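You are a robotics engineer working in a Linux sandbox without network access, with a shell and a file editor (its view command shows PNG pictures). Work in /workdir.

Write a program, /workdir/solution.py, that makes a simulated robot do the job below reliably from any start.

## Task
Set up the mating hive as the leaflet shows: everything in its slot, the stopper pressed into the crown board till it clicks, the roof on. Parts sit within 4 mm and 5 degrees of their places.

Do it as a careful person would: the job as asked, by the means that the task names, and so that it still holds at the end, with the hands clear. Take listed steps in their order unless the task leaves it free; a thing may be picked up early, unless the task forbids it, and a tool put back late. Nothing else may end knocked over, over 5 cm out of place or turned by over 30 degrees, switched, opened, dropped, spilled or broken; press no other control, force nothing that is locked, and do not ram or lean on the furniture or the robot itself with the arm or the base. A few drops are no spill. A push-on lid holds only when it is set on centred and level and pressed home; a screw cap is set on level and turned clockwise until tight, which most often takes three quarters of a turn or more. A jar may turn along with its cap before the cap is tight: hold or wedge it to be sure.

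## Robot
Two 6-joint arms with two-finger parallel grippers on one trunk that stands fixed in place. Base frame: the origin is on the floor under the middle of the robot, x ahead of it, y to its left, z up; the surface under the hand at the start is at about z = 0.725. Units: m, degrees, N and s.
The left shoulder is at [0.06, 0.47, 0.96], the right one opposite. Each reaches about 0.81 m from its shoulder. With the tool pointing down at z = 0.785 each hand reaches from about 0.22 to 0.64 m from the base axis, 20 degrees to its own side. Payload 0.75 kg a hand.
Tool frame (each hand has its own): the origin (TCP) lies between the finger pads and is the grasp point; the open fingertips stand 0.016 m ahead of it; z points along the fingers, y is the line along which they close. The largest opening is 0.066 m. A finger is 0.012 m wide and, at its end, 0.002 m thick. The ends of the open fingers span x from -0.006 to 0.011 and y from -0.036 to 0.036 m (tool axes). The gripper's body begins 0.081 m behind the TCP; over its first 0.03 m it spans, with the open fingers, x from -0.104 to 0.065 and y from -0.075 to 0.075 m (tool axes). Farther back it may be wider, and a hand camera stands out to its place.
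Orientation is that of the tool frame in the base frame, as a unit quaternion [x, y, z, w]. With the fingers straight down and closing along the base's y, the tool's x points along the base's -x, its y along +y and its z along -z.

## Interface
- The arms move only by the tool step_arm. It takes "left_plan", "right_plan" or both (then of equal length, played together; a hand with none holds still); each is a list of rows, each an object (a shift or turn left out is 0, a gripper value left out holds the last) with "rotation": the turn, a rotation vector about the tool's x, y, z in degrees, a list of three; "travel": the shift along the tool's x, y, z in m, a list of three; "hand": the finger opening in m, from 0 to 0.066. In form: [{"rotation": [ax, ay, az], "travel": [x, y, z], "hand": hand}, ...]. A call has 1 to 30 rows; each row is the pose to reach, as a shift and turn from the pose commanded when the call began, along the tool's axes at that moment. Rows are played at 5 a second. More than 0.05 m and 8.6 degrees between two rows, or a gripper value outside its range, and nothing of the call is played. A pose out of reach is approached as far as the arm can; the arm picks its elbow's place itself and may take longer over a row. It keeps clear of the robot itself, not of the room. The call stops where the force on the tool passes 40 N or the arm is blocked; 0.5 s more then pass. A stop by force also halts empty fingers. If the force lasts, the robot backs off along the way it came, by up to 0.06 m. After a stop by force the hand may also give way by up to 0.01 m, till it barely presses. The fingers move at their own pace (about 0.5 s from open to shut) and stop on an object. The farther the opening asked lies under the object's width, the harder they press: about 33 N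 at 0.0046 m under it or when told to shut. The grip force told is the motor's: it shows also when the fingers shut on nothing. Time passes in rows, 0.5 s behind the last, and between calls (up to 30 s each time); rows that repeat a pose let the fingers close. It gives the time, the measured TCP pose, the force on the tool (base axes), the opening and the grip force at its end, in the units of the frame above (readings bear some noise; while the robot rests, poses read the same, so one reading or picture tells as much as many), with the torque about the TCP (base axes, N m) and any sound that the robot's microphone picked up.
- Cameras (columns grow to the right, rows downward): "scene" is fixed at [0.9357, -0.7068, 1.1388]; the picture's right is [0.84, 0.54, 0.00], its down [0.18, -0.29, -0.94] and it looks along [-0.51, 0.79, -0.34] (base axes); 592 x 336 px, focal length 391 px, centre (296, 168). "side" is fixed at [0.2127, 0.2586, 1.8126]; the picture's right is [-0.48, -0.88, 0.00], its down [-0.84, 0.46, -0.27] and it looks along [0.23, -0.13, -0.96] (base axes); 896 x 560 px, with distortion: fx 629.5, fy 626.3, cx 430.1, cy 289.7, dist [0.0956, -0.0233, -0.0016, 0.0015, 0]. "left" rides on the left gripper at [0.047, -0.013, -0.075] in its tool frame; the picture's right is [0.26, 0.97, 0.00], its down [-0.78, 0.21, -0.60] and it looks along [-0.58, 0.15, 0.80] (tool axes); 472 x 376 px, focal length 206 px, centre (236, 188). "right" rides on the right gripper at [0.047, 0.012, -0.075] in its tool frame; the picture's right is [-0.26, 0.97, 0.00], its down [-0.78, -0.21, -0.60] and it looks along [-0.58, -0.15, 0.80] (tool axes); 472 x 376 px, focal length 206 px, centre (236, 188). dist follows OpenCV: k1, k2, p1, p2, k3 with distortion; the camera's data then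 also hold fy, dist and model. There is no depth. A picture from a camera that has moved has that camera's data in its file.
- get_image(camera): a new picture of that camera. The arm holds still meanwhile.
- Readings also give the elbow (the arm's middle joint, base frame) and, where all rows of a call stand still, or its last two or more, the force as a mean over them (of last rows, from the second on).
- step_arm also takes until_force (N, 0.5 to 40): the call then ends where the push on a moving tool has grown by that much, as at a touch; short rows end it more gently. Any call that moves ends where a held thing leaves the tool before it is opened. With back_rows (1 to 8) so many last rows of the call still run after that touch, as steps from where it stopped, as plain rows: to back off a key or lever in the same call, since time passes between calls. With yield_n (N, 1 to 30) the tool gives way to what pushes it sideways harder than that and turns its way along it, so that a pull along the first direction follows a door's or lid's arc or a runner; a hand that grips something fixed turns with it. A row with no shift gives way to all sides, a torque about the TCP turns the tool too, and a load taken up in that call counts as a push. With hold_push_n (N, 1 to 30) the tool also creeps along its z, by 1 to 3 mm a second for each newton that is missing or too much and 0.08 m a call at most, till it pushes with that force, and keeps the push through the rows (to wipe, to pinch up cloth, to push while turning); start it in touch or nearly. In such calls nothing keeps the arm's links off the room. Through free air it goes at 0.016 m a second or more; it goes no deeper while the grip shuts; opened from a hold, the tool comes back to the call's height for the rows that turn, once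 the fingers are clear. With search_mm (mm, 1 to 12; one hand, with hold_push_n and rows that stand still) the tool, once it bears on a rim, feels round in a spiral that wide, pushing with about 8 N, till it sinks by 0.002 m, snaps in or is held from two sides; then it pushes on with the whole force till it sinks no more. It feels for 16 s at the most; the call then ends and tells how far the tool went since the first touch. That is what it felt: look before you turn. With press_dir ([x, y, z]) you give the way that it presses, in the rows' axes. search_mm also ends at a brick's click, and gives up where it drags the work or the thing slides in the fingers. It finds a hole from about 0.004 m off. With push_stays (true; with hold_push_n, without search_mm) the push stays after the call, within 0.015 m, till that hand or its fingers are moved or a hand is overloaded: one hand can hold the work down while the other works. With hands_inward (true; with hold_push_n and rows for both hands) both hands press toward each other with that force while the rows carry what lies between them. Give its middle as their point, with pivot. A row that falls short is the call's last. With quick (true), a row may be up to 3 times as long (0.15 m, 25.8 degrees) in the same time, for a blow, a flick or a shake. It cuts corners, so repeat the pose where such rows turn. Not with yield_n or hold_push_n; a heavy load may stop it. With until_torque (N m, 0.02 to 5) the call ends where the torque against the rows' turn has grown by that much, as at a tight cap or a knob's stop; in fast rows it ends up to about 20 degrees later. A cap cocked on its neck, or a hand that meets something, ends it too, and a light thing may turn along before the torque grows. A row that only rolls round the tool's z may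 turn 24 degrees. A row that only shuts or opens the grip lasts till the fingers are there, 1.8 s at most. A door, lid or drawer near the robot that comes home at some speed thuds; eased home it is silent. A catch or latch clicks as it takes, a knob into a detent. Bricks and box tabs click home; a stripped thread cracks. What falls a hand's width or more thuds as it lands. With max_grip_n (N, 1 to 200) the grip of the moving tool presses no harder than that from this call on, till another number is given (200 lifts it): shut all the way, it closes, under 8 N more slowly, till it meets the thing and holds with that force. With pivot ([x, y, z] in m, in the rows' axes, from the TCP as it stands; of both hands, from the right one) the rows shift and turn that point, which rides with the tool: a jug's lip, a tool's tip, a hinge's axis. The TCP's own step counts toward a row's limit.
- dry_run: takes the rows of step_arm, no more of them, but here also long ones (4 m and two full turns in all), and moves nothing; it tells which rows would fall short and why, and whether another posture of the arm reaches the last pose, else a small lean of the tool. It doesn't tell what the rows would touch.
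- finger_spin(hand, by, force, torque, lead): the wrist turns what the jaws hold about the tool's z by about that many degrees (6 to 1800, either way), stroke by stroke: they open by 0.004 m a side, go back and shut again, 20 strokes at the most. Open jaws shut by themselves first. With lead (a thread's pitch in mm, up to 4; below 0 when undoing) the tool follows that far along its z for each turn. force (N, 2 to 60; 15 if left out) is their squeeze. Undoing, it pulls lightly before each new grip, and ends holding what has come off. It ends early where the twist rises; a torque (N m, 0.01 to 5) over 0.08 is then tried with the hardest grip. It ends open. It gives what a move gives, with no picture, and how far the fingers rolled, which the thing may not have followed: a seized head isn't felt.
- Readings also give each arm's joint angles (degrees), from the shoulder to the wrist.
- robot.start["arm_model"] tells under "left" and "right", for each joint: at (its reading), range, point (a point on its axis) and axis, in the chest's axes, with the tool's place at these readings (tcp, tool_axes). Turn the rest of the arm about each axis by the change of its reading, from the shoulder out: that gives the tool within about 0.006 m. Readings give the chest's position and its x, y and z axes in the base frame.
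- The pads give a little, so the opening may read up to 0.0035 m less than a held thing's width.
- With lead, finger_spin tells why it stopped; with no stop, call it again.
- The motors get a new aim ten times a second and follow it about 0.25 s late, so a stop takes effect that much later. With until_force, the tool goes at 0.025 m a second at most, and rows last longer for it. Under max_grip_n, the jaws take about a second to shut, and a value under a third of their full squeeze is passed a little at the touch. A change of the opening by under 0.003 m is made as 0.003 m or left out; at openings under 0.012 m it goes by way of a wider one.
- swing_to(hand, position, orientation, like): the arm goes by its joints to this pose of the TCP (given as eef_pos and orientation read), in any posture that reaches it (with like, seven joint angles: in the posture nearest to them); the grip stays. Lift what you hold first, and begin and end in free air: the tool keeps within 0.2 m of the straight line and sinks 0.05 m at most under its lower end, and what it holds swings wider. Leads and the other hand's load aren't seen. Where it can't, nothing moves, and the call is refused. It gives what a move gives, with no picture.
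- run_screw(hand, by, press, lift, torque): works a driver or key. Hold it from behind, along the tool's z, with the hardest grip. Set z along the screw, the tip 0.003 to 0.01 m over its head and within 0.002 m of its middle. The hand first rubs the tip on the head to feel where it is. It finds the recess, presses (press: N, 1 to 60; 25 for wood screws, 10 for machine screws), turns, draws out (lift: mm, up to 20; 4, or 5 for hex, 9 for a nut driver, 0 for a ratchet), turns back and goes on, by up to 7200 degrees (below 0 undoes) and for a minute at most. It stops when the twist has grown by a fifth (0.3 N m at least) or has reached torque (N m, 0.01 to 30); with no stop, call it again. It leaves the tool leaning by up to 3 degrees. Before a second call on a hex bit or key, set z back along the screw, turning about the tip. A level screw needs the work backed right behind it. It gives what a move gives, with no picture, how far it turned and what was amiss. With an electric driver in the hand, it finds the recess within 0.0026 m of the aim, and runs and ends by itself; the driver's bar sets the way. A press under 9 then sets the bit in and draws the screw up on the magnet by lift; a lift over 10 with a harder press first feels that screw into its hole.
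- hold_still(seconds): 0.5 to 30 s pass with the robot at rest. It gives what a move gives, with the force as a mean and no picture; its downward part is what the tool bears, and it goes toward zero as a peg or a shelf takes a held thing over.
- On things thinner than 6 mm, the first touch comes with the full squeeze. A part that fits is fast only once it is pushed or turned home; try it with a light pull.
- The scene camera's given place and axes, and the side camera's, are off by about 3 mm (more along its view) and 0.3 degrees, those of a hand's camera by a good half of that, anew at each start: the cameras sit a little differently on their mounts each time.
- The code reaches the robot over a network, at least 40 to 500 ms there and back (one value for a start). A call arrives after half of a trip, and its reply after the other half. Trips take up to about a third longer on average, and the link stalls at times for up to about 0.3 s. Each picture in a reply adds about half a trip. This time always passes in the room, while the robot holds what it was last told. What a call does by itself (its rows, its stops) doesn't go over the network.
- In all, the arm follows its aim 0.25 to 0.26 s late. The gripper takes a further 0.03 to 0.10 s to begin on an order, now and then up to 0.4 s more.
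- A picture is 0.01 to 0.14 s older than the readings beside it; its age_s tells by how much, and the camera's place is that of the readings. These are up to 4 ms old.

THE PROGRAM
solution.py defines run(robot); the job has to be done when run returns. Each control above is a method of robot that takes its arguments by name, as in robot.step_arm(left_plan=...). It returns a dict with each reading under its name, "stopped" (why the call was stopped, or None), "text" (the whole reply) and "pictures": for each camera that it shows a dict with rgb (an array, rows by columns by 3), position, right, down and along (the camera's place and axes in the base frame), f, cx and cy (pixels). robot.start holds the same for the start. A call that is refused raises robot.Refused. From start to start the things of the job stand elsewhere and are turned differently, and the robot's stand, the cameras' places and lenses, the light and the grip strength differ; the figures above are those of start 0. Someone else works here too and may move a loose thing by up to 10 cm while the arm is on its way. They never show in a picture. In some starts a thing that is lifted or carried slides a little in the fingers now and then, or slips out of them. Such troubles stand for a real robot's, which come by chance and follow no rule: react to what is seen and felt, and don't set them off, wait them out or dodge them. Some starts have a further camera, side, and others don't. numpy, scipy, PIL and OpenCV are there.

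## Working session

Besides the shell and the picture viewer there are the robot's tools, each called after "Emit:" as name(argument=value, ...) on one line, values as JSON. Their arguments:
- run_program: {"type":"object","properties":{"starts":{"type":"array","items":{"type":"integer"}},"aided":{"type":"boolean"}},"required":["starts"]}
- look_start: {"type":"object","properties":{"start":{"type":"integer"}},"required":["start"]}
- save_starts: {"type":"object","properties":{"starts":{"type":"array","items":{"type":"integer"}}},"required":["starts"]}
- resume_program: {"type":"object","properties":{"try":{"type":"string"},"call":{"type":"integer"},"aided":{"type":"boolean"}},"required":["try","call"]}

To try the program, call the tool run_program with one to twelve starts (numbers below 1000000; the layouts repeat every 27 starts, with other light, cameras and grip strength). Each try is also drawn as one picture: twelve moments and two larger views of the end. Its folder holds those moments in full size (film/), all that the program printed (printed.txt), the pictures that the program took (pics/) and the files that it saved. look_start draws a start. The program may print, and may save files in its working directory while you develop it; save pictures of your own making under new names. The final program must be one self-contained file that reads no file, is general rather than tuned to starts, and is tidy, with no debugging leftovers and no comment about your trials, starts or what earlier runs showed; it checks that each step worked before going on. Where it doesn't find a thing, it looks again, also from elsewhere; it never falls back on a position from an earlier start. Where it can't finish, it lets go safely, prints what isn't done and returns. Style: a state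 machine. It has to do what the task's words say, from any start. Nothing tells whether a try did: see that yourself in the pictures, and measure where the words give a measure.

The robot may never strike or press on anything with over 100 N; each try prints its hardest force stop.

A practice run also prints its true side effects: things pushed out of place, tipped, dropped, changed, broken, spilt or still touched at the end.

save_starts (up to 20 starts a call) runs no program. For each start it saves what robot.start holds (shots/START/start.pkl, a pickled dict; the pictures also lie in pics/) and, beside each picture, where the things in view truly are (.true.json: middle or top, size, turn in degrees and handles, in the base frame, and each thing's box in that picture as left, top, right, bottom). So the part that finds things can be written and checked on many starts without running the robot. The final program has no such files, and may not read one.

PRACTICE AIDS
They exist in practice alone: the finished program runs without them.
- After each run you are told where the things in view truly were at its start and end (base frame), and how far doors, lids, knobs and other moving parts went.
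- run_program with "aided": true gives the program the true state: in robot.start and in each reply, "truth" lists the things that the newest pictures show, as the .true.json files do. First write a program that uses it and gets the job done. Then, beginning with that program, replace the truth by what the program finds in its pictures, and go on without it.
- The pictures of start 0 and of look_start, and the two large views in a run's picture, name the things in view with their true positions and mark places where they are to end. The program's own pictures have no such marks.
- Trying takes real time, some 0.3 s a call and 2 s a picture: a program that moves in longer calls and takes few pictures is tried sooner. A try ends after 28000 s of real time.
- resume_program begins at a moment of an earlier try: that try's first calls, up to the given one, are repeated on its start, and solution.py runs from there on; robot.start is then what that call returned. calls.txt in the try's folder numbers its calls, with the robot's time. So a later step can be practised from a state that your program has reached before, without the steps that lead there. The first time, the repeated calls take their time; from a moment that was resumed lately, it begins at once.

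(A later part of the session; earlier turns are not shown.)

```bash
cd /workdir/dev; cat src/h_job.py
```

```text
# ------------------------------------------------------------------ the job

# Tool poses for looking the table over with the left hand: x, y, z, turn and tilt.
SURVEY = [(0.44, 0.2, 1.06, -20, 0), (0.32, 0.17, 1.06, -65, 0), (0.29, 0.27, 1.07, 15, 0),
          (0.36, 0.42, 1.06, -80, 0), (0.54, 0.42, 1.05, -100, 12)]
SECOND_SURVEY = [(0.36, 0.08, 1.0, -120, 0), (0.58, 0.2, 1.04, -45, -15), (0.5, 0.48, 1.0, 20, 0), (0.3, 0.5, 1.0, 60, 0)]
PATIENCE = 50


class Job:
    """The state machine. Each state is a method that returns the next state."""

    def __init__(self, robot):
        self.robot, self.belief, self.rng = robot, Belief(), np.random.default_rng(0)
        self.arms = [Arm(side, robot, self.belief, self.call) for side in ("left", "right")]
        self.hive, self.parts = make_hive(), make_parts()
        self.slide, excluder, feeder, *frames, self.crown, self.stopper, self.roof = self.parts
        self.rack = Thing("frame holder", RACK, HALF_TURN)
        for part, x in zip((*frames, excluder), (*RACK_SLOTS, RACK_END_SLOT)):
            part.parent, part.T = self.rack, shift(x, 0, 12)
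        self.large = [self.hive, self.roof, Thing("leaflet", LEAFLET, rests=(rx(-28),)), self.rack, self.crown, feeder]
        self.small = [Thing("slide holder", HOLDER, (EYE, rz(90))), self.slide, self.stopper]
        self.things = [*self.large, *self.small, excluder, *frames]
        for thing in self.things:
            self.belief.reset(thing, thing.doubt())
        self.planner = Planner(self.arms, self.hive, self.things, self.rng)
        self.part = self.arm = self.plan = self.drag = self.passing = self.goal = self.eyes = self.fit = None
        self.stations, self.jams, self.refusals = 0, 0, Counter()

    def run(self):
        state, steps = self.survey, Counter()
        while state:
            steps[self.part] += 1
            patient = steps[self.part] < PATIENCE
            try:
                state = state() if patient else self.finish()
            except (Trouble, self.robot.Refused) as trouble:
                print("Trouble:", trouble)
                state = self.recover if patient else None

    def call(self, name, **arguments):
        reply = getattr(self.robot, name)(**arguments)
        if name != "get_image":
            for arm in self.arms:
                arm.sense(reply)
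            if self.part is self.stopper and any(sound in reply["text"] for sound in ("snap", "click")):
                self.stopper.placed = True
        return reply

    # -------------------------------------------------------------- seeing

    def known(self):
        return [t for t in self.things if t.known]

    def family(self, thing):
        return [t for t in self.things if t.rides_on(thing)]

    def forget(self, things):
        for thing in things:
            for member in self.family(thing):
                member.known = False

    def photo(self, arm):
        return arm.picture(self.planner.other(arm))

    def match(self, pictures, things):
        """Refines the belief by the pictures. Returns those things that don't show where they should."""
        before, results = self.belief.save(), []
        for size, penalty in ((0, 0), (3, 2.5)):
            for thing in things:
                self.belief.loosen(thing, thing.doubt(size))
            for arm in self.arms:
                self.belief.loosen(arm, np.eye(6) * math.radians(0.1 * size))
            fit = Fit(self.belief, pictures, things, self.known(), tries=2)
            results.append((fit.merit - penalty, fit, self.belief.save()))
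            self.belief.restore(before)
        _, self.fit, after = max(results, key=lambda result: result[0])
        lost = [t for t in things if self.fit.due[t] > 12 and self.fit.share[t] < t.least_share()]
        rest = [t for t in things if t not in lost]
        if not lost:
            self.belief.restore(after)
            self.fit.keep()
            return []
        lost = [t for t in lost if self.fit.due[t] > 60 or any(p.shows(p.project(t.centre()), 15) for p in pictures)]
        return lost + (self.match(pictures, rest) if rest else [])

    def observe(self, arms, things):
        """Looks at the things with the arms' cameras; they have to be about where they are thought to be."""
        lost = self.match([self.photo(arm) for arm in arms], things)
        self.forget(lost)
        if lost:
            raise Trouble("not where it was: " + ", ".join(t.name for t in lost))

    def glance(self, arm):
        """Takes a picture, and checks by it whatever stands on the table."""
        picture, things = self.photo(arm), [t for t in self.known() if t.parent in (None, self.rack)]
        if things:
            self.forget(self.match([picture], things))
        return picture

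    def spot(self, thing, pictures, guessing=False):
        """Searches the pictures for a thing, together with what rides on it. Guessing, it keeps a likely place if it finds none."""
        family = self.family(thing)
        others = [t for t in self.known() if t not in family]
        hull = outermost(np.vstack([apply(inv(thing.world) @ t.world, t.shape.hull) for t in family]))
        if thing.tumbles and len(pictures) > 1:
            hunt = Rummage(pictures, thing.shape, others, self.planner.ground, self.rng)
            guesses = hunt.best(thing.rests, count=3) + hunt.best(thing.rests, True, 2) + (hunt.fallen(thing.world) if thing.seen else [])
        else:
            hunt = Hunt(pictures, hull, set().union(*(t.shape.materials for t in family)), others, self.rng)
            guesses = hunt.best(thing.rests[:1])
        guesses += [thing.world] * thing.seen
        if len(pictures) == 1:
            guesses = [T for T in guesses if np.linalg.norm((T - pictures[0].camera.world)[:2, 3]) < 0.33]
        before, results = self.belief.save(), []
        for guess, T in product(guesses, thing.turns if thing.tumbles or thing not in self.parts else [EYE]):
            thing.parent, thing.T = None, guess @ T
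            self.belief.reset(thing, thing.doubt(6 if len(pictures) == 1 else 4))
            views = sorted(pictures, key=lambda p: -p.shows(p.project(apply(thing.T, hull))).mean()
                           / np.linalg.norm(p.camera.world[:3, 3] - thing.centre()))[:3]
            fit = Fit(self.belief, views, family, others + family, tries=1, reach=12)
            due = sum(fit.due.values())
            least_due, least_share = 60 if len(pictures) == 1 else 25, max(0.55 - 0.05 * len(pictures), 0.33)
            share, fill = sum(fit.share[t] * fit.due[t] for t in family) / (due + 1), hunt.fill(thing.T)
            self.note(thing, pictures, fit, due, share, fill)
            if due > least_due and share > least_share and fill > (0.7 if len(pictures) == 1 else 0.55):
                results.append((fit.merit, fit, self.belief.save()))
            self.belief.restore(before)
        if results:
            _, self.fit, after = max(results, key=lambda result: result[0])
            self.belief.restore(after)
            self.fit.keep()
            for member in family:
                member.known = member.seen = True
                if member.parent is self.rack and self.fit.due[member] > 60 and self.fit.share[member] < SEEN:
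                    member.parent, member.T, member.known = None, member.world, False
        elif guesses and guessing and not thing.known:
            likeliest = guesses[hunt.score(np.array(guesses)).argmax()]
            if hunt.fill(likeliest) > 0.45:
                thing.parent, thing.T, thing.seen = None, likeliest, True
        return bool(results)

    def note(self, *a):
        pass

    def look_round(self, views):
        """Looks from each view with each empty hand, and finds what is not known yet."""
        pictures = []
        for arm in self.arms:
            if arm.load:
                continue
            arm.open()
            for x, y, z, turned, tilt in views:
                if self.go(arm, pose((x, y * arm.mirror, z)) @ rz(turned * arm.mirror) @ ry(tilt) @ DOWN, must=False):
                    pictures.append(self.glance(arm))
                    for thing in self.large:
                        if not thing.known:
                            self.spot(thing, pictures[-1:])
            self.park(arm)
        for thing in sorted(self.things, key=lambda t: t.tumbles):
            if is_sought(thing) or thing is self.hive and not self.stations:
                self.spot(thing, pictures, guessing=True)

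    def look_for(self, thing):
        """Looks from several sides at the place where a thing was last."""
        focus, pictures = thing.centre(), []
        below = cast(self.known(), focus + Z, unit(CORNERS * (0.035, 0.035, 0.4) - Z))[0].min()
        focus[2] = np.clip(focus[2] + 1.02 - below, TABLE + 0.04, max(focus[2], TABLE + 0.04))
        for _ in range(5):
            arm, tool = self.planner.fresh_view(focus, pictures)
            if arm is None:
                return
            arm.open()
            self.make_way(arm, [tool])
            if self.go(arm, tool, must=False):
                pictures.append(self.glance(arm))
                for lost in sorted(self.things, key=lambda t: t.tumbles) if len(pictures) > 1 else ():
                    if is_sought(lost) and lost.seen and self.is_near(lost, thing):
                        self.spot(lost, pictures)
                if thing.known:
                    return
                thing.tumbles |= len(pictures) > 1 and thing in self.parts and self.planner.ground is not FIELD

    def look_closer(self):
        for thing in self.things:
            if is_sought(thing) and thing.seen:
                self.look_for(thing)

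    # -------------------------------------------------------------- moving

    def go(self, arm, T, must=True):
        """Takes the tool to a pose through free air."""
        other, goal = self.planner.other(arm), joints_for(arm.shoulder, T)
        chain = self.planner.route(arm, goal) if leeway(arm.shoulder, T) > -2 else None
        if chain is None and leeway(arm.shoulder, T) > -2 and np.abs(other.q - other.home).max() > 8 and not other.load:
            self.park(other)
            chain = self.planner.route(arm, goal)
        if chain is None and must:
            raise Trouble(f"no free way for the {arm.name} arm")
        if chain is not None:
            arm.travel(chain)
        return chain is not None

    def slip_to(self, arm, T):
        """Takes the tool to a nearby pose along a straight line, if that is free."""
        poses = arm.T @ step_poses(np.linspace(0, 1, 10)[:, None] * step_between(arm.T, T))
        gaps = arm.hand().gaps(poses, self.planner.room(arm) + self.planner.other(arm).boxes(), 0.008)
        free = arm.miss(T) < 0.12 and angle_between(arm.T, T) < 20 and gaps.min() >= max(gaps[-1] - MM, 2 * MM)
        if free:
            arm.glide(T, pace=0.016)
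        return free

    def park(self, arm):
        chain = self.planner.route(arm, arm.home) if np.abs(arm.q - arm.home).max() > 8 else None
        if chain:
            arm.travel(chain)

    def make_way(self, arm, tools):
        """Parks the other arm if it stands near any of the poses that this tool will take."""
        other = self.planner.other(arm)
        busy = [arm.boxes(q) for q in joints_for(arm.shoulder, np.array(tools))]
        if other.boxes().gaps(EYE, sum(busy[1:], busy[0]), 0.07)[0] < 0.06:
            self.park(other)

    def rise(self, arm):
        """Lifts the tool till it is well clear of everything: straight up, or as nearly so as the arm reaches."""
        inward, ways = unit((arm.shoulder - arm.T[:3, 3]) * (1, 1, 0)), []
        for slope in (0, 0.15, 0.3, 0.6):
            poses = np.array([pose((Z + slope * inward) * h * MM) @ arm.T for h in range(0, 150, 10)])
            ways.append(poses[np.cumprod(leeway(arm.shoulder, poses) > min(2, leeway(arm.shoulder, arm.T) - 1)) > 0])
        poses = max(ways, key=lambda way: min(len(way), 9))
        gaps = arm.hand().gaps(poses, self.planner.room(arm), 0.033)
        k = (gaps == 0.033).argmax() if gaps.max() == 0.033 else (gaps + np.arange(len(gaps)) * 0.002).argmax()
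        if k > 2:
            arm.glide(poses[2], pace=0.006)
        if k:
            arm.glide(poses[k])

    def lower(self, arm, T, points, within=1.2 * MM):
        """Moves the tool to a pose by short steps. False if something holds it up."""
        start, step = arm.T, step_between(arm.T, T)
        count = int(np.linalg.norm(step[:3]) / 0.022) + 1
        for k in range(count):
            goal, bias = start @ step_pose(step * (k + 1) / count), arm.bias.copy()
            for _ in range(3):
                arm.glide(goal, pace=0.008)
                short = (arm.T - goal)[:3, 3] @ unit((start - T)[:3, 3])
                if arm.miss(goal, points) < (within if k == count - 1 else max(within, 2 * MM)) and short < 2 * MM:
                    break
            if short > 2.4 * MM:
                arm.bias = bias
                return False
        return True

    # -------------------------------------------------------------- taking and letting go

    def close_in(self, arm, thing, grip):
        """Brings the fingers, by sight, to their place at a thing."""
        def tool(back=0):
            return thing.world @ grip.T @ shift(z=-back)

        giver = thing.parent if isinstance(thing.parent, Arm) else None
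        eyes, near = [arm, giver] if giver else [arm], [t for t in (thing, thing.parent) if t in self.things]
        if not giver:
            self.make_way(arm, [tool(), tool(120), shift(z=RISE) @ tool()])
        arm.open()
        for back in (120, 85):
            if gripper(WIDE).gaps(tool(back), self.planner.room(), 0.03)[0] > 0.02 and self.go(arm, tool(back), must=False):
                self.observe(eyes, near if giver else [t for t in self.known() if t in near or self.is_near(t, thing)])
                break
        arm.grip(grip.opening)
        if not self.slip_to(arm, tool(BACK_OFF)) and not self.go(arm, tool(BACK_OFF), must=False):
            self.go(arm, tool(2 * BACK_OFF))
        for _ in range(3):
            self.observe(eyes, near)
            off = arm.miss(tool(BACK_OFF))
            arm.settle(tool(BACK_OFF), 1.5 * MM)
            if off < 4 * MM:
                break
        if not self.lower(arm, tool(), FINGERTIPS):
            arm.glide(tool(BACK_OFF))
            raise Trouble(f"the fingers met something on their way to the {thing.name}")

    def take(self, arm, thing, grip):
        """Grips a thing; the other hand lets it go if it held it."""
        giver = thing.parent if isinstance(thing.parent, Arm) else None
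        self.close_in(arm, thing, grip)
        arm.grip(0)
        if not max(0.3 * grip.width, grip.width - 0.012) < arm.width < grip.width + 0.006:
            arm.grip(grip.opening)
            arm.glide(arm.T @ shift(z=-BACK_OFF))
            self.forget([thing])
            raise Trouble(f"the {thing.name} is not between the fingers")
        if giver:
            giver.load = None
            giver.grip(WIDE)
            giver.glide(giver.T @ shift(z=-2 * BACK_OFF))
        thing.parent, thing.T, thing.tumbles = arm, inv(grip.T), thing is not self.hive
        arm.hold(thing, grip)
        self.belief.reset(thing, thing.at_pads(spread(1.5, 0.4, 1.5, 0.8, 2.5, 0.6) if grip.final else spread(2, 1, 2, 5, 5, 5)))

    @staticmethod
    def is_near(one, two):
        return np.linalg.norm(one.centre() - two.centre()) < 0.22

    def let_go(self, arm, parent):
        """Opens a little, backs out and rises. The thing then rides on the parent, or on the table."""
        thing = arm.load
        arm.mass = 0
        arm.glide(arm.T, learn=0)
        thing.parent, thing.T = parent, inv(parent.world if parent else EYE) @ thing.world
        if parent is None:
            thing.T = laid_down(thing)
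        arm.load = None
        arm.grip(min(arm.width + (RELEASE if parent else 3 * RELEASE), WIDE))
        self.belief.reset(thing, thing.doubt(1.5))
        arm.glide(arm.T @ shift(z=-BACK_OFF), pace=0.008)
        self.rise(arm)

    def put_down(self, arm):
        """Stands the held part on a free spot of the table."""
        spot = self.planner.aside(arm, arm.load, arm.width)
        if spot is None:
            raise Trouble(f"no place to lay the {arm.load.name}")
        tool = spot @ inv(arm.load.T)
        self.go(arm, shift(z=40) @ tool)
        arm.settle(shift(z=8) @ tool, 2 * MM)
        arm.glide(shift(z=-2) @ tool, pace=0.004, learn=0)
        self.let_go(arm, None)

    # -------------------------------------------------------------- the states

    def survey(self):
        for views in (SURVEY, SECOND_SURVEY):
            if not all(t.known for t in (self.things if self.planner.ground is FIELD else (self.hive, *self.parts))):
                vague = [] if self.slide.known else [self.slide]
                self.look_round(views)
                self.forget(vague)
                self.look_closer()
        missing = [t.name for t in (self.hive, *self.parts) if not t.known]
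        if missing:
            raise Trouble("not found: " + ", ".join(missing))
        self.planner.searching = False
        if self.planner.ground is FIELD:
            corners = np.vstack([apply(t.world, t.shape.hull)[:, :2] for t in self.known()])
            self.planner.ground = np.array([corners.min(0), corners.max(0)])
        return self.choose

    def choose(self):
        """Plans for the next part, and has the hive moved first where that helps."""
        left = [p for p in self.parts if not p.placed]
        if not left:
            return self.finish
        self.part = left[0]
        self.plan = self.planner.plan(self.part)
        if not self.stations or self.plan.cost > 11 and self.stations < 8:
            self.stations += 1
            self.drag = self.planner.station(left)
            if self.drag:
                return self.station
        if isinstance(self.part.parent, Arm):
            return self.decide
        if np.isinf(self.plan.cost):
            self.forget([self.part])
            self.refusals[self.part] += 1
            if self.part is self.slide and self.refusals[self.part] == 4:
                print("The entrance slide has to wait till there is room")
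                self.parts.insert(self.parts.index(self.crown) - 1, self.parts.pop(0))
            raise Trouble(f"no way to take the {self.part.name}")
        return self.push if self.plan.push else self.pick

    def station(self):
        """Slides the hive by a wall to where the arms reach its slots."""
        (_, arm, grip, way), hive = self.drag, self.hive
        print("Sliding the hive within reach")
        self.make_way(arm, way[::4] @ grip.T)
        self.take(arm, hive, grip)
        for stretch in np.array_split(way, math.ceil(len(way) / 12)):
            arm.follow(joints_for(arm.shoulder, stretch @ grip.T))
            self.belief.loosen(hive, hive.doubt(2))
            self.observe([arm], [hive])
        self.let_go(arm, None)
        self.inspect(arm, [hive])
        return self.choose

    def inspect(self, arm, things):
        """Looks at things from a good viewpoint."""
        arm.open()
        view = self.planner.viewpoint(arm, [(t.shape, t.world) for t in things], things[0].centre(),
                                      self.planner.room() + self.planner.other(arm).boxes())
        if view is not None:
            self.go(arm, view, must=False)
        self.observe([arm], things)

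    def push(self):
        """Pushes the part along the table with the shut fingers; then it has to be found again."""
        arm, part, push = self.plan.arm, self.part, self.plan.push
        print("Pushing the", part.name, "to where it is easier to take")
        self.planner.shunned[push.heading] += 1
        self.planner.shunned[part] = max(self.planner.shunned[part], 0) + 1
        self.close_in(arm, part, Grip(inv(part.world) @ push.ready, 0, 0, 0, False))
        first, last = (T @ inv(push.ready) @ arm.T for T in (push.first, push.last))
        part.T, part.known, part.tumbles = last @ inv(first) @ part.T, False, True
        for T in (first, last):
            arm.glide(T, pace=0.005, learn=0, push=push.weight)
        arm.glide(shift(z=15) @ arm.T @ shift(z=-BACK_OFF), learn=0)
        return self.recover

    def pick(self):
        print("Taking the", self.part.name)
        self.planner.tried.append(self.part.world @ self.plan.grip.T)
        self.planner.shunned[self.part] -= 2
        self.jams = 0
        self.take(self.plan.arm, self.part, self.plan.grip)
        self.rise(self.plan.arm)
        return self.decide

    def decide(self):
        """Chooses, by how the part lies in the fingers, between seating it, passing it on and laying it down."""
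        part = self.part
        arm = self.arm = part.parent
        self.belief.loosen(part, part.doubt())
        self.observe([arm], [part])
        self.goal = self.planner.goal_for(arm, part, arm.width)
        if self.jams > 1 and part.stands:
            return self.set_aside
        if self.goal is not None:
            return self.seat
        place = self.planner.place_costs(part, self.hive.world[None], self.planner.room(part, self.hive))[0].min(1)
        held = Grip(inv(part.T), arm.width, min(arm.width + 0.012, WIDE), 0, False)
        self.passing = self.planner.handover(arm, part, held, place[self.arms.index(self.planner.other(arm))])
        if np.isfinite(self.passing[0]):
            return self.hand_over
        if not part.stands:
            raise Trouble(f"the place of the {part.name} is out of reach")
        return self.set_aside

    def hand_over(self):
        print("Passing it to the other hand")
        giver, (_, grip, meeting) = self.arm, self.passing
        self.make_way(giver, [meeting @ inv(self.part.T)])
        self.go(giver, meeting @ inv(self.part.T))
        self.take(self.planner.other(giver), self.part, grip)
        return self.decide

    def set_aside(self):
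        print("Laying it where it is easier to take")
        self.put_down(self.arm)
        if self.jams > 1:
            self.forget([self.part])
            return self.recover
        self.inspect(self.arm, [self.part])
        return self.choose

    def watch(self, tools):
        """Sets the free hand where its camera sees the part go in. Returns the arms that look."""
        arm, part, other = self.arm, self.part, self.planner.other(self.arm)
        room = self.planner.room(part)
        for T in tools:
            room += arm.boxes(joints_for(arm.shoulder, T))
        gate = self.hive.world @ part.stops[1] @ self.goal
        room += part.shape.solid.moved(gate) + part.shape.solid.moved(self.hive.world @ part.stops[0] @ self.goal)
        other.open()
        for more in (TRUNK, arm.boxes(), arm.boxes()):
            view = self.planner.viewpoint(other, [(part.shape, gate), (HIVE, self.hive.world)], apply(gate, part.shape.middle), room + more)
            if view is not None and (other.miss(view) < MM or self.go(other, view, must=False)):
                return [arm, other]
        self.park(other)
        return [arm]

    def site(self, part):
        """The hive's pose, shifted for the stopper by as much as the crown board is off its middle."""
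        return self.hive.world @ pose(self.crown.T[:3, 3] * (1, 1, 0) * (part is self.stopper))

    def seat(self):
        """Lines the part up by sight at each stop, and lowers it to its goal."""
        arm, part, hive = self.arm, self.part, self.hive
        points = apply(part.T, part.shape.hull)

        def tool(stop):
            return self.site(part) @ stop @ self.goal @ inv(part.T)

        self.eyes = self.watch([tool(stop) for stop in (part.stops[0], part.stops[1], EYE)])
        self.go(arm, tool(part.stops[0]))
        k, hitches, looks = 0, 0, 0
        while True:
            self.belief.loosen(part, part.doubt(0.15 * len(self.eyes)))
            self.belief.loosen(hive, hive.doubt(0.2))
            self.observe(self.eyes, [part, hive] + [self.crown] * (part is self.stopper))
            at, goal = inv(self.site(part)) @ part.world, part.stops[k] @ self.goal
            looks += 1
            if k > 1 and part.off(at, goal)[:, 2].max() > (4 if part is self.roof else 2.4) * MM:
                hitches += 1
                if hitches > 5:
                    self.jams += 1
                    raise Trouble(f"the {part.name} does not go in")
                k, looks = k - 1, 0
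                arm.glide(tool(part.stops[k]), learn=0)
                arm.settle(tool(part.stops[k]), 0.7 * MM, points)
                continue
            if k == len(part.stops) - 1:
                return self.leave
            off = np.abs(apply(at, part.shape.hull) - apply(goal, part.shape.hull))[:, :2].max()
            arm.settle(tool(part.stops[k]), (2.5 if k == 0 else 0.8) * MM, points)
            if off < (6 if k == 0 else 1.8) * MM or looks > 3:
                k, looks = k + 1, 0
                self.lower(arm, tool(part.stops[k]), points)

    def leave(self):
        """Lets the part go and sees that it stays in its place. The stopper is pushed home first."""
        arm, part = self.arm, self.part
        if part is self.stopper:
            self.push_home(arm.T)
            arm.grip(0.04)
        self.let_go(arm, self.hive)
        arm.open()
        self.observe(self.eyes, [part, self.hive] + [self.crown] * (part is self.stopper))
        off = part.off(inv(self.site(part)) @ part.world, part.stops[-1] @ self.goal)
        if not part.placed and (np.linalg.norm(off.mean(0)[:2]) > 4 * MM or off[:, 2].max() > 4.5 * MM):
            raise Trouble(f"the {part.name} is not in its place")
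        if part is self.stopper and not part.placed:
            return self.press
        part.placed = True
        if part is not self.crown:
            part.T = self.goal
        return self.choose

    def push_home(self, T):
        """Bears down on the stopper, harder and harder, till it clicks. Some push stays, so as not to draw it out again."""
        for push in (8, 14, 19, 23, 27):
            if not self.stopper.placed:
                self.arm.bear_down(T, push)
        self.arm.bear_down(self.arm.T, 9)

    def press(self):
        """Pushes on the stopper's top with both fingertips."""
        arm = self.arm
        home = pose(apply(self.site(self.stopper) @ self.goal, Z * STOPPER.high[2]), arm.T[:3, :3]) @ inv(TIP)
        arm.grip(0.013)
        arm.settle(shift(z=12) @ home, 1.5 * MM)
        arm.glide(shift(z=4) @ home, pace=0.004, learn=0)
        self.push_home(home)
        arm.glide(shift(z=BACK_OFF) @ home, learn=0)
        if not self.stopper.placed:
            raise Trouble("the stopper did not click")
        return self.choose

    def recover(self):
        """Gets the hands clear and finds again what is not where it was."""
        for arm in self.arms:
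            if arm.has_lost_load():
                thing, arm.load, arm.mass = arm.load, None, 0
                thing.parent, thing.T, thing.known = None, thing.world, False
            elif arm.load and not arm.load.known:
                self.belief.loosen(arm.load, arm.load.doubt(4))
                for member in self.family(arm.load):
                    member.known = True
        if self.hive.parent:
            self.let_go(self.hive.parent, None)
        for arm in self.arms:
            self.rise(arm)
        self.planner.searching = not all(t.known for t in self.things if t.seen)
        self.look_closer()
        return self.survey

    def finish(self):
        """Tells what is left, lays down what is held and gets the hands clear."""
        left = [part.name for part in self.parts if not part.placed]
        print("Not done: " + ", ".join(left) if left else "The hive is set up")
        for arm in self.arms:
            if arm.load is self.hive:
                self.let_go(arm, None)
            elif arm.load:
                self.put_down(arm)
            self.rise(arm)
            self.park(arm)


def is_sought(thing):
    """Whether a thing has to be searched for by itself, and not with what it rides on."""
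    return not thing.known and (thing.parent is None or isinstance(thing.parent, Thing) and thing.parent.known)


def run(robot):
    Job(robot).run()
```

```bash
cd /workdir/dev; cat src/g_plan.py
```

```text
# ------------------------------------------------------------------ planning

Plan = namedtuple("Plan", "cost arm grip push", defaults=(None, None))
Push = namedtuple("Push", "heading weight ready first last")
RISE = 100
ANYTHING = Boxes.of([(0, 1000, -700, 700, 700, 870)])
FAR_SIDE = Boxes.of([(800, 1000, -1000, 1000, 700, 1050)])


def strain(arm, poses, limit=4):
    """A cost for coming near the arm's limits at any of the poses along the third axis from the end."""
    least = leeway(arm.shoulder, poses).min(-1)
    return np.where(least < limit, np.inf, (np.maximum(20 - least, 0) / 10) ** 2)


def squeeze(gaps):
    """A cost for narrow gaps."""
    return np.where(gaps < 0.8 * MM, np.inf, (np.maximum(0.007 - gaps, 0) / 0.004) ** 2)


def between(a, b, degrees=4.0):
    """Joint angles from just after a to b."""
    n = int(np.abs(b - a).max() / degrees) + 1
    return a + (b - a) * np.linspace(0, 1, n + 1)[1:, None]


def sliding(A, B):
    """Poses on the table from just after A to B."""
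    angle, way = step_between(A, B)[5], (B - A)[:3, 3]
    n = int(max(abs(angle) / 0.05, np.linalg.norm(way) / 0.008)) + 1
    shares = np.arange(1, n + 1)[:, None] / n
    return list(step_poses(np.c_[A[:3, 3] + shares * way, (math.atan2(A[1, 0], A[0, 0]) + shares * angle) * Z]))


class Planner:
    def __init__(self, arms, hive, things, rng):
        self.arms, self.hive, self.things, self.rng = arms, hive, things, rng
        self.searching, self.shunned, self.tried, self.ground = True, Counter(), [], FIELD

    def other(self, arm):
        return self.arms[arm is self.arms[0]]

    def room(self, *without, table=True):
        """The boxes of the furniture and of all known things but those that ride on the given ones."""
        room = TRUNK + FAR_SIDE + TABLE_TOP if table else TRUNK + FAR_SIDE
        if self.searching:
            room += ANYTHING
        for thing in self.things:
            if thing.known and not any(thing.rides_on(w) for w in without):
                room += thing.boxes()
        return room

    def route(self, arm, goal):
        """Joint angles that lead to the goal clear of everything, or None."""
        room, hand = self.room(arm) + self.other(arm).boxes(), arm.hand()

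        def measure(path):
            frames = links(arm.shoulder, path)
            return np.minimum(hand.gaps(frames[:, 6], room), FOREARM_BOX.gaps(frames[:, 2], room)), frames[:, 6]

        end_gaps, ends = measure(np.array([arm.q, goal]))
        if end_gaps[1] < 0.002:
            return None

        def free(a, b):
            gaps, poses = measure(between(a, b, 1.5))
            away = np.linalg.norm(poses[:, None, :3, 3] - ends[:, :3, 3], axis=2)
            return np.all(gaps >= np.minimum((end_gaps - 0.003 + 8 * margin * away).min(1), margin))

        vias = np.array([pose(unit((arm.shoulder - T[:3, 3]) * (1, 1, 0)) * inward + Z * up) @ T
                         for T in ends for up in (0.05, 0.11, 0.18) for inward in (0, 0.07)])
        nodes = np.vstack([arm.q, goal, arm.home, joints_for(arm.shoulder, vias)[leeway(arm.shoulder, vias) > 0]])
        for margin in (0.03, 0.03, 0.02, 0.012):
            chain = shortest_chain(nodes, free)
            if chain:
                return [nodes[k] for k in chain]
            more = nodes[self.rng.integers(len(nodes), size=60)] + self.rng.normal(size=(60, 6)) * (15, 12, 15, 20, 15, 30)
            more = np.clip(more, JOINT_LOW, JOINT_HIGH)
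            nodes = np.vstack([nodes, more[measure(more)[0] > 0.035][:15]])
        return None

    def lookouts(self, arm, focus, room, distances, tilts, more=()):
        """Tool poses in free air from which the camera looks at a point."""
        ways = np.array([rz(a) @ ry(tilt) @ DOWN for a in range(0, 360, 15) for tilt in tilts])
        offsets = np.array([shift(z=-d) @ rz(roll) @ rx(-20) for d in distances for roll in range(0, 360, 45)])
        tools = (pose(focus) @ ways[:, None] @ offsets @ inv(arm.camera.T)).reshape(-1, 4, 4)
        tools = np.array([*more, *self.rng.permutation(tools[leeway(arm.shoulder, tools) > 8])[:500]]).reshape(-1, 4, 4)
        forearms = links(arm.shoulder, joints_for(arm.shoulder, tools))[:, 2]
        return tools[np.minimum(gripper(WIDE).gaps(tools, room), FOREARM_BOX.gaps(forearms, room)) > 0.035][:200]

    def fresh_view(self, focus, pictures):
        """An empty hand and its pose for looking at a point from near, and from elsewhere than in the pictures."""
        options = []
        for arm in (arm for arm in self.arms if not arm.load):
            room = self.room() + self.other(arm).boxes() if self.other(arm).load else self.room()
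            for tool in self.lookouts(arm, focus, room, (250, 300, 360, 440), (10, 20, 30, 40)):
                eye = (tool @ arm.camera.T)[:3, 3]
                apart = min([0.16] + [np.linalg.norm(eye - p.camera.world[:3, 3]) for p in pictures])
                hidden = room.hide(eye[None], focus + CORNERS[1::2] * (0.04, 0.04, 0.01)).mean()
                effort = np.abs(joints_for(arm.shoulder, tool) - arm.q).max() / 4000
                options.append((np.linalg.norm(eye - focus) / 2 - apart + hidden / 4 + effort, arm, tool))
        return min(options, key=lambda option: option[0])[1:] if options else (None, None)

    def viewpoint(self, arm, targets, focus, room):
        """The tool pose from which the camera best measures the targets, given as (shape, pose)."""
        tools = self.lookouts(arm, focus, room, (160, 210, 270, 350), (12, 27, 42, 57), [arm.T])
        if not len(tools):
            return None
        q = joints_for(arm.shoulder, tools)
        cost = 0.15 * (np.abs(q - arm.q).max(1) > 1) + 0.002 * np.abs(q - arm.q).max(1)
        for shape, T in targets:
            near = np.argsort(np.linalg.norm(apply(T, shape.points) - focus, axis=1) * self.rng.uniform(0.3, 1, len(shape.points)))
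            some = self.rng.permutation(near[:max(70, len(near) // 2)])[:70]
            points, along = apply(T, shape.points[some]), shape.ways[some] @ T[:3, :3].T
            cost += [self.vagueness(arm, tool, points, along, focus, room) for tool in tools]
        return tools[np.argmin(cost)]

    @staticmethod
    def vagueness(arm, tool, points, along, focus, room):
        """The logarithm of the error left after seeing these edge points from a tool pose."""
        camera = tool @ arm.camera.T
        local, eye = apply(inv(camera), points), camera[:3, 3]
        seen = (np.abs(local[:, :2]) < local[:, 2:] * (1.05, 0.82)).all(1)
        seen &= ~room.hide(eye[None], points) & ~OPEN_FINGERS.hide(arm.camera.T[None, :3, 3], apply(inv(tool), points))
        ray = points[seen] - eye
        normal = np.cross(unit(ray), along[seen]) / np.linalg.norm(ray, axis=1, keepdims=True)
        J = np.c_[normal, np.cross(points[seen] - focus, normal) / 0.06]
        return 0.5 * math.log(np.trace(np.linalg.inv(J.T @ J + 0.5 * np.eye(6))))

    def pick_costs(self, thing, grips, rise=RISE):
        """For each arm and grip, the cost of taking the thing from where it is."""
        if isinstance(thing.parent, Arm):
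            return np.where([[arm.load is thing and g is arm.load_grip for g in grips] for arm in self.arms], 0, np.inf)
        poses = thing.world @ np.array([g.T for g in grips])
        way = np.stack([poses, poses @ shift(z=-BACK_OFF), shift(z=rise) @ poses], 1)
        cost = np.array([strain(arm, way) for arm in self.arms]) + [g.cost for g in grips]
        for tool in self.tried:
            apart = inv(tool) @ poses
            cost += 1.5 * (apart[:, 1, 1] * apart[:, 2, 2]) ** 30 * (np.linalg.norm(apart[:, :3, 3], axis=1) < 0.025)
        within = np.flatnonzero(np.isfinite(cost).any(0))
        room = sum((t.boxes() for t in self.things if t.parent is thing), self.room(thing))
        if len(within):
            cost[:, within] += squeeze(grip_gaps([grips[k] for k in within], thing.world, room))
        return cost

    def place_costs(self, part, hives, room=None):
        """For each hive pose, arm, goal and grip, the cost of seating the part."""
        final = np.flatnonzero([g.final for g in part.grips])
        grips = [part.grips[k] for k in final]
        poses = np.array(part.goals)[:, None] @ np.array([g.T for g in grips])
        way = hives[:, None, None, None] @ np.stack([poses, poses @ shift(z=-BACK_OFF), part.stops[0] @ poses], 2)
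        room = HIVE.solid if room is None else HIVE.solid + room.moved(inv(hives[0]))
        cost = np.array([squeeze(grip_gaps(grips, goal, room, True) + 0.002) for goal in part.goals])
        out = np.full((len(hives), 2, len(part.goals), len(part.grips)), np.inf, np.float32)
        out[..., final] = np.stack([strain(arm, way) + cost for arm in self.arms], 1)
        return out

    def plan(self, part):
        """The cheapest way to get a part seated: directly, by the other hand, after laying it down anew, or after a push."""
        pick = self.pick_costs(part, part.grips)
        place = self.place_costs(part, self.hive.world[None], self.room(part, self.hive))[0].min(1)
        cost = np.minimum(pick + place, pick + ASIDE_COST + place.min() if part.stands else np.inf)
        for k in np.argsort(pick + [4 * g.final for g in part.grips], axis=None)[:16]:
            a, g = np.unravel_index(k, pick.shape)
            if pick[a, g] + HANDOVER_COST + place[1 - a].min() < cost.min():
                passing = self.handover(self.arms[a], part, part.grips[g], place[1 - a])
                cost[a, g] = min(cost[a, g], pick[a, g] + HANDOVER_COST + passing[0])
        a, g = np.unravel_index(cost.argmin(), cost.shape)
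        plans = [Plan(cost[a, g], self.arms[a], part.grips[g])]
        least = PUSH_COST + place.min() + self.shunned[part]
        if is_pushable(part) and cost[a, g] > least + 2:
            pushing = self.pushes(part)[0]
            plans.append(pushing._replace(cost=least + pushing.cost))
        return min(plans, key=lambda plan: plan.cost)

    def pushes(self, part):
        """Plans, the best first, for pushing a light part with the fingertips to where it is easier to take."""
        room, around, others = self.room(), self.room(part), self.room(part, table=False)
        start, hand, plans = part.T, gripper(0), [Plan(np.inf, None)]
        grips = [g for g, gap in zip(part.grips, grip_gaps(part.grips, laid_down(part), TABLE_TOP)) if gap > MM]
        for heading, length in product(range(0, 360, 15), (0.03, 0.06, 0.09)) if grips else ():
            way = rz(heading)[:3, 0]
            shifts = np.array([pose(way * d) for d in np.linspace(0, length, 5)])
            gaps = part.shape.solid.gaps(shifts @ start, others, 0.05)
            if gaps[1:].min() < min(gaps[0], 0.012) or not self.on_table(part.shape, shifts[-1:] @ start, 0.02)[0]:
                continue
            part.T = shifts[-1] @ laid_down(part)
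            far = min(np.linalg.norm((part.centre() - arm.shoulder)[:2]) for arm in self.arms)
            cost = min(self.pick_costs(part, grips[::len(grips) // 100 + 1]).min(), 8 + 40 * max(far - 0.5, 0))
            cost += 30 * (0.05 - gaps[-1]) + 10 * length + self.shunned[heading]
            part.T, best = start, Plan(plans[0].cost + 4, None)
            for (tip, lead, weight, extra), arm in product(touches(part, way), self.arms):
                tools = pose(tip) @ LEANS[:, None]
                poses = np.concatenate([pose(lead) @ tools @ shift(z=-BACK_OFF), pose(lead) @ tools, shifts @ tools], 1)
                costs = cost + extra + strain(arm, poses) / 2 + 1 + LEANS[:, 2, 2]
                k = np.argsort(costs)[:min(60, (costs < best.cost).sum())]
                if len(k):
                    ahead, behind = hand.gaps(poses[k, :2], room, 0.008), hand.gaps(poses[k, 2:], around, 0.008)
                    clear = np.hstack([ahead.reshape(len(k), -1), behind.reshape(len(k), -1)]).min(1)
                    costs = costs[k] + squeeze(clear + 0.002 * (clear > 0.002))
                    if costs.min() < best.cost:
                        best = Plan(costs.min(), arm, push=Push(heading, weight, *poses[k[costs.argmin()], (1, 2, -1)]))
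            if best.push:
                plans = sorted(plans + [best], key=lambda plan: plan.cost)
        return plans

    def handover(self, giver, part, held, place):
        """The cost, the other hand's grip and the part's pose for passing a held part on."""
        cost = place + [g.cost for g in part.grips]
        for g in np.argsort(cost)[:min(40, np.isfinite(cost).sum())]:
            if both_fit(held, part.grips[g]):
                meeting = self.meeting(giver, held.T, part.grips[g].T)
                if meeting is not None:
                    return cost[g], part.grips[g], meeting
        return np.inf, None, None

    def goal_for(self, arm, part, width):
        """The goal at which the arm can seat the part as it holds it now, or None."""
        grip, room = Grip(inv(part.T), width, WIDE, 0, True), self.room(part, self.hive).moved(inv(self.hive.world)) + HIVE.solid
        tools = np.array(part.goals) @ grip.T
        way = self.hive.world @ np.stack([tools, tools @ shift(z=-BACK_OFF), part.stops[0] @ tools], 1)
        cost = strain(arm, way, -1) + [squeeze(grip_gaps([grip], goal, room, True)[0] + 0.005) for goal in part.goals]
        return part.goals[cost.argmin()] if np.isfinite(cost.min()) else None

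    def aside(self, arm, part, width):
        """A free spot to lay the held part on, from which it is cheap to take it again, or None."""
        held, room, rest = part.T, self.room(part), part.rests[0] if part.stands else EYE
        rest = pose(-Z * apply(rest, part.shape.hull)[:, 2].min()) @ rest
        spots = step_poses(self.rng.uniform((0.3, -0.52, TABLE, 0, 0, -math.pi), (0.58, 0.52, TABLE, 0, 0, math.pi), (2500, 6))) @ rest
        spots = spots[self.on_table(part.shape, spots, 0.01)]
        tools = spots @ inv(held)
        cost = strain(arm, np.stack([tools, tools @ shift(z=-BACK_OFF), shift(z=60) @ tools], 1))
        spots, tools, cost = (x[np.isfinite(cost)] for x in (spots, tools, cost))
        cost += squeeze(gripper(min(width + 2 * RELEASE, WIDE)).gaps(tools, room, 0.008) + 0.002)
        gaps = part.shape.solid.gaps(spots, self.room(part, table=False), 0.09)
        cost += np.where(gaps < 0.02, np.inf, (0.09 - gaps) * 30)
        options = []
        for k in np.argsort(cost)[:min(60, np.isfinite(cost).sum()):4]:
            part.parent, part.T = None, spots[k]
            options.append((cost[k] + self.plan(part).cost, k))
        part.parent, part.T = arm, held
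        return spots[min(options)[1]] if options else None

    def meeting(self, giver, held, taken):
        """A pose of a part in the air at which both arms reach their grips on it, or None."""
        taker, room = self.other(giver), self.room(giver)
        poses = step_poses(np.c_[np.random.default_rng(0).uniform((0.3, -0.06, 0.93), (0.46, 0.06, 1.08), (3000, 3)), np.zeros((3000, 3))])
        poses[:, :3, :3] = Rotation.random(3000, random_state=0).as_matrix()
        back = np.array([EYE, shift(z=-2 * BACK_OFF)])
        least = np.minimum(leeway(giver.shoulder, poses[:, None] @ held @ back), leeway(taker.shoulder, poses[:, None] @ taken @ back)).min(1)
        for k in np.argsort(-least)[:min(20, (least > 10).sum())]:
            one, two = (arm.boxes(joints_for(arm.shoulder, poses[k] @ T)) for arm, T in ((giver, held), (taker, taken)))
            elbows = Boxes(one.poses[-2:], one.halves[-2:]), Boxes(two.poses[-2:], two.halves[-2:])
            if min(one.gaps(EYE, room + elbows[1]), two.gaps(EYE, room + elbows[0])) > 0.035:
                return poses[k]
        return None

    def on_table(self, shape, poses, overhang):
        """Whether the shape, at each pose, keeps to the part of the table that the things were found on."""
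        corners = apply(poses, shape.hull)[..., :2]
        return np.all((corners > self.ground[0] - overhang) & (corners < self.ground[1] + overhang), (1, 2))

    def drag(self, goal, vias):
        """The cheapest way to slide the hive to a pose: cost, arm, grip and the hive's poses."""
        hive, room = self.hive, self.room(self.hive)
        start, poses, others = hive.world, np.array([g.T for g in hive.grips]), self.room(self.hive, table=False)
        ends = self.pick_costs(hive, hive.grips, 0) + squeeze(grip_gaps(hive.grips, goal, room))
        ends += [strain(arm, goal @ poses[:, None] @ shift(z=-2 * BACK_OFF)[None]) + (np.inf if arm.load else 0) for arm in self.arms]
        options = []
        for via in (start, *vias) if np.isfinite(ends.min()) else ():
            way = np.array([*sliding(start, via), *sliding(via, goal)])
            if len(options) < 12 and is_free(way, others):
                cost = ends + [strain(arm, way @ poses[:, None]) for arm in self.arms] + len(way) / 25
                options += [(cost[a, g], a, g, way) for a, g in zip(*np.nonzero(np.isfinite(cost)))]
        for cost, a, g, way in sorted(options, key=lambda option: option[0]):
            arm, grip = self.arms[a], hive.grips[g]
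            steady = np.abs(np.diff(joints_for(arm.shoulder, way @ grip.T), axis=0)).max() < 45
            if steady and gripper(grip.width).gaps(way @ grip.T, room).min() > 0.008:
                return cost, arm, grip, way
        return np.inf, None, None, None

    def effort(self, parts, bound=np.inf):
        """The cost of seating the parts in turn, with the hive where it is thought to be."""
        total = 0
        for part in parts:
            total += min(self.plan(part).cost, 5 * HOPELESS if part is parts[0] else HOPELESS)
            part.known = False
            if total > bound:
                break
        for part in parts:
            part.known = True
        return total

    def station(self, parts):
        """A better place for the hive to take the parts, as drag gives it, or None."""
        hive, start, room = self.hive, self.hive.T, self.room(self.hive, table=False)
        least, choice = self.effort(parts) - MOVING_COST, None
        spots = step_poses(self.rng.uniform((0.28, -0.25, TABLE, 0, 0, -math.pi), (0.55, 0.25, TABLE, 0, 0, math.pi), (12000, 6)))
        spots = spots[self.on_table(HIVE, spots, 0.03)]
        spots = spots[HIVE_BLOCK.gaps(spots, room, 0.02) > 0.014][:900]
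        vias = [T for T in sorted(spots, key=lambda T: len(sliding(start, T)))[:200:4] if is_free(sliding(start, T), room)]
        guess = np.linalg.norm(spots[:, :3, 3] - start[:3, 3], axis=1) * 4
        hive.known = False
        for part in parts:
            cap = 5 * HOPELESS if part is parts[0] else HOPELESS
            if part.shape is not STOPPER:
                guess += np.minimum(self.rough_costs(part, spots, part is parts[0]), cap)
            part.known = False
        for thing in (hive, *parts):
            thing.known = True
        tried = []
        for k in np.argsort(guess):
            if guess[k] > least or len(tried) >= (14 if least < 5 * HOPELESS else 40):
                break
            if any(np.abs(apply(spots[k], HIVE.hull) - apply(T, HIVE.hull)).max() < 0.025 for T in tried):
                continue
            drag = self.drag(spots[k], vias)
            if drag[0] < least:
                tried.append(spots[k])
                hive.T = spots[k]
                cost = drag[0] + self.effort(parts, least - drag[0])
                hive.T = start
                if cost < least:
                    least, choice = cost, drag
        return choice

    def rough_costs(self, part, spots, thorough):
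        """A quick guess at the cost of a part for each of many poses of the hive."""
        pick = self.pick_costs(part, part.grips)
        final = np.flatnonzero([g.final for g in part.grips])
        place = self.place_costs(part, spots).min(2)
        taken = np.tile(pick.min(1), (len(spots), 1))
        for a, costs in enumerate(pick if thorough else ()):
            taken[:, a] = np.inf
            for g in np.argsort(costs)[:40:4]:
                hand = gripper(part.grips[g].opening).moved(part.world @ part.grips[g].T)
                taken[:, a] = np.minimum(taken[:, a], costs[g] + squeeze(HIVE_BLOCK.gaps(spots, hand, 0.01)))
        direct = (pick[:, final] + place[:, :, final]).min((1, 2))
        passed = (taken + place.min(2)[:, ::-1]).min(1) + HANDOVER_COST
        detour = taken.min(1) + ASIDE_COST if part.stands else np.inf
        for cost, _, _, push in self.pushes(part)[:-1][:20] if thorough and is_pushable(part) and pick.min() > 2 else ():
            swept = part.boxes().moved(push.last @ inv(push.first))
            for T in (push.ready @ shift(z=-BACK_OFF), push.ready, push.last):
                swept += gripper(0).moved(T)
            detour = np.minimum(detour, PUSH_COST + cost + squeeze(HIVE_BLOCK.gaps(spots, swept, 0.01)))
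        return np.min([direct, passed, detour + place.min((1, 2))], 0)


HANDOVER_COST, PUSH_COST, ASIDE_COST, MOVING_COST, HOPELESS = 6, 16, 13, 3, 14
LEANS = np.array([rz(a) @ ry(tilt) @ DOWN @ rz(roll) @ inv(TIP) for tilt in (0, 15, 30, 40, 46, 51)
                  for a in range(0, 360, 15 if tilt else 360) for roll in range(0, 360, 30)])
LEANS = LEANS[gripper(0).gaps(pose(Z * (TABLE + 0.006)) @ LEANS, TABLE_TOP) > 0.002]
HIVE_BLOCK = Boxes.of([(-119, 119, -66, 66, 0, 118), (PORCH - 36, PORCH + 36, -88, -66, 0, 44)])
OPEN_FINGERS = Boxes(gripper(WIDE).poses[:-len(PALM.poses)], gripper(WIDE).halves[:-len(PALM.poses)])


def is_free(way, room):
    """Whether the hive keeps clear along a way, or at least comes no nearer to things than it is."""
    gaps = HIVE_BLOCK.gaps(np.array(way), room, 0.01)
    return gaps.min() > min(0.008, max(gaps[0] - 0.001, 0.002))


def is_pushable(part):
    """Whether a part lies low on the table, so that a push won't tip it over."""
    return part.parent is None and apply(part.T, part.shape.hull)[:, 2].max() < TABLE + 0.065 and part.mass < 0.05


def touches(part, way):
    """Where the fingertips can move a part a given way, from behind or by bearing on its top:
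    the point, the shift from there to where they come down, the force to bear with and a cost."""
    hull, centre = apply(part.T, part.shape.hull), part.centre()
    rear = centre - way * ((centre - hull) @ way).max()
    for height in (0.006, 0.016):
        if hull[:, 2].max() > TABLE + height - 0.003:
            yield np.r_[rear[:2], TABLE + height], -0.014 * way, 0, 100 * (height - 0.006)
    depth, _, normal = cast([part], centre + Z / 10, -Z[None])
    if normal[0] @ unit(Z - 0.5 * way) > 0.82 and depth[0] < 1 and np.abs(laid_down(part) - part.T).max() < 0.12:
        yield centre + Z * (0.1 - depth[0]), 0.009 * Z, 5, 1.5


def laid_down(thing):
    """The nearest pose in which a thing rests on the table."""
    rest = max(thing.rests, key=lambda R: R[2, :3] @ thing.world[2, :3])
    flat = thing.world[:3, :3] @ rest[:3, :3].T
    T = rz(math.degrees(math.atan2(flat[1, 0] - flat[0, 1], flat[0, 0] + flat[1, 1]))) @ rest
    T[:3, 3] = thing.centre() - apply(T, thing.shape.middle)
    T[2, 3] += TABLE - apply(T, thing.shape.hull)[:, 2].min()
    return T


def both_fit(one, two):
    """Whether one hand can come into its grip, and the other leave its own, without their touching."""
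    return all(grip_gaps([a], EYE, gripper(b.width).moved(b.T))[0] > 0.002 for a, b in ((one, two), (two, one)))


def shortest_chain(nodes, free):
    """The shortest way from the first node to the second along free edges, which are tried lazily."""
    length = np.linalg.norm((nodes[:, None] - nodes) * (1, 1, 1, 0.4, 0.5, 0.2), axis=2) + 5
    tried = set()
    while True:
        cost, before = dijkstra(length, indices=0, return_predecessors=True)
        if np.isinf(cost[1]):
            return None
        chain = [1]
        while chain[0]:
            chain.insert(0, before[chain[0]])
        for a, b in zip(chain, chain[1:]):
            if (a, b) not in tried and not free(nodes[a], nodes[b]):
                length[a, b] = length[b, a] = np.inf
                break
            tried.add((a, b))
        else:
            return chain
```

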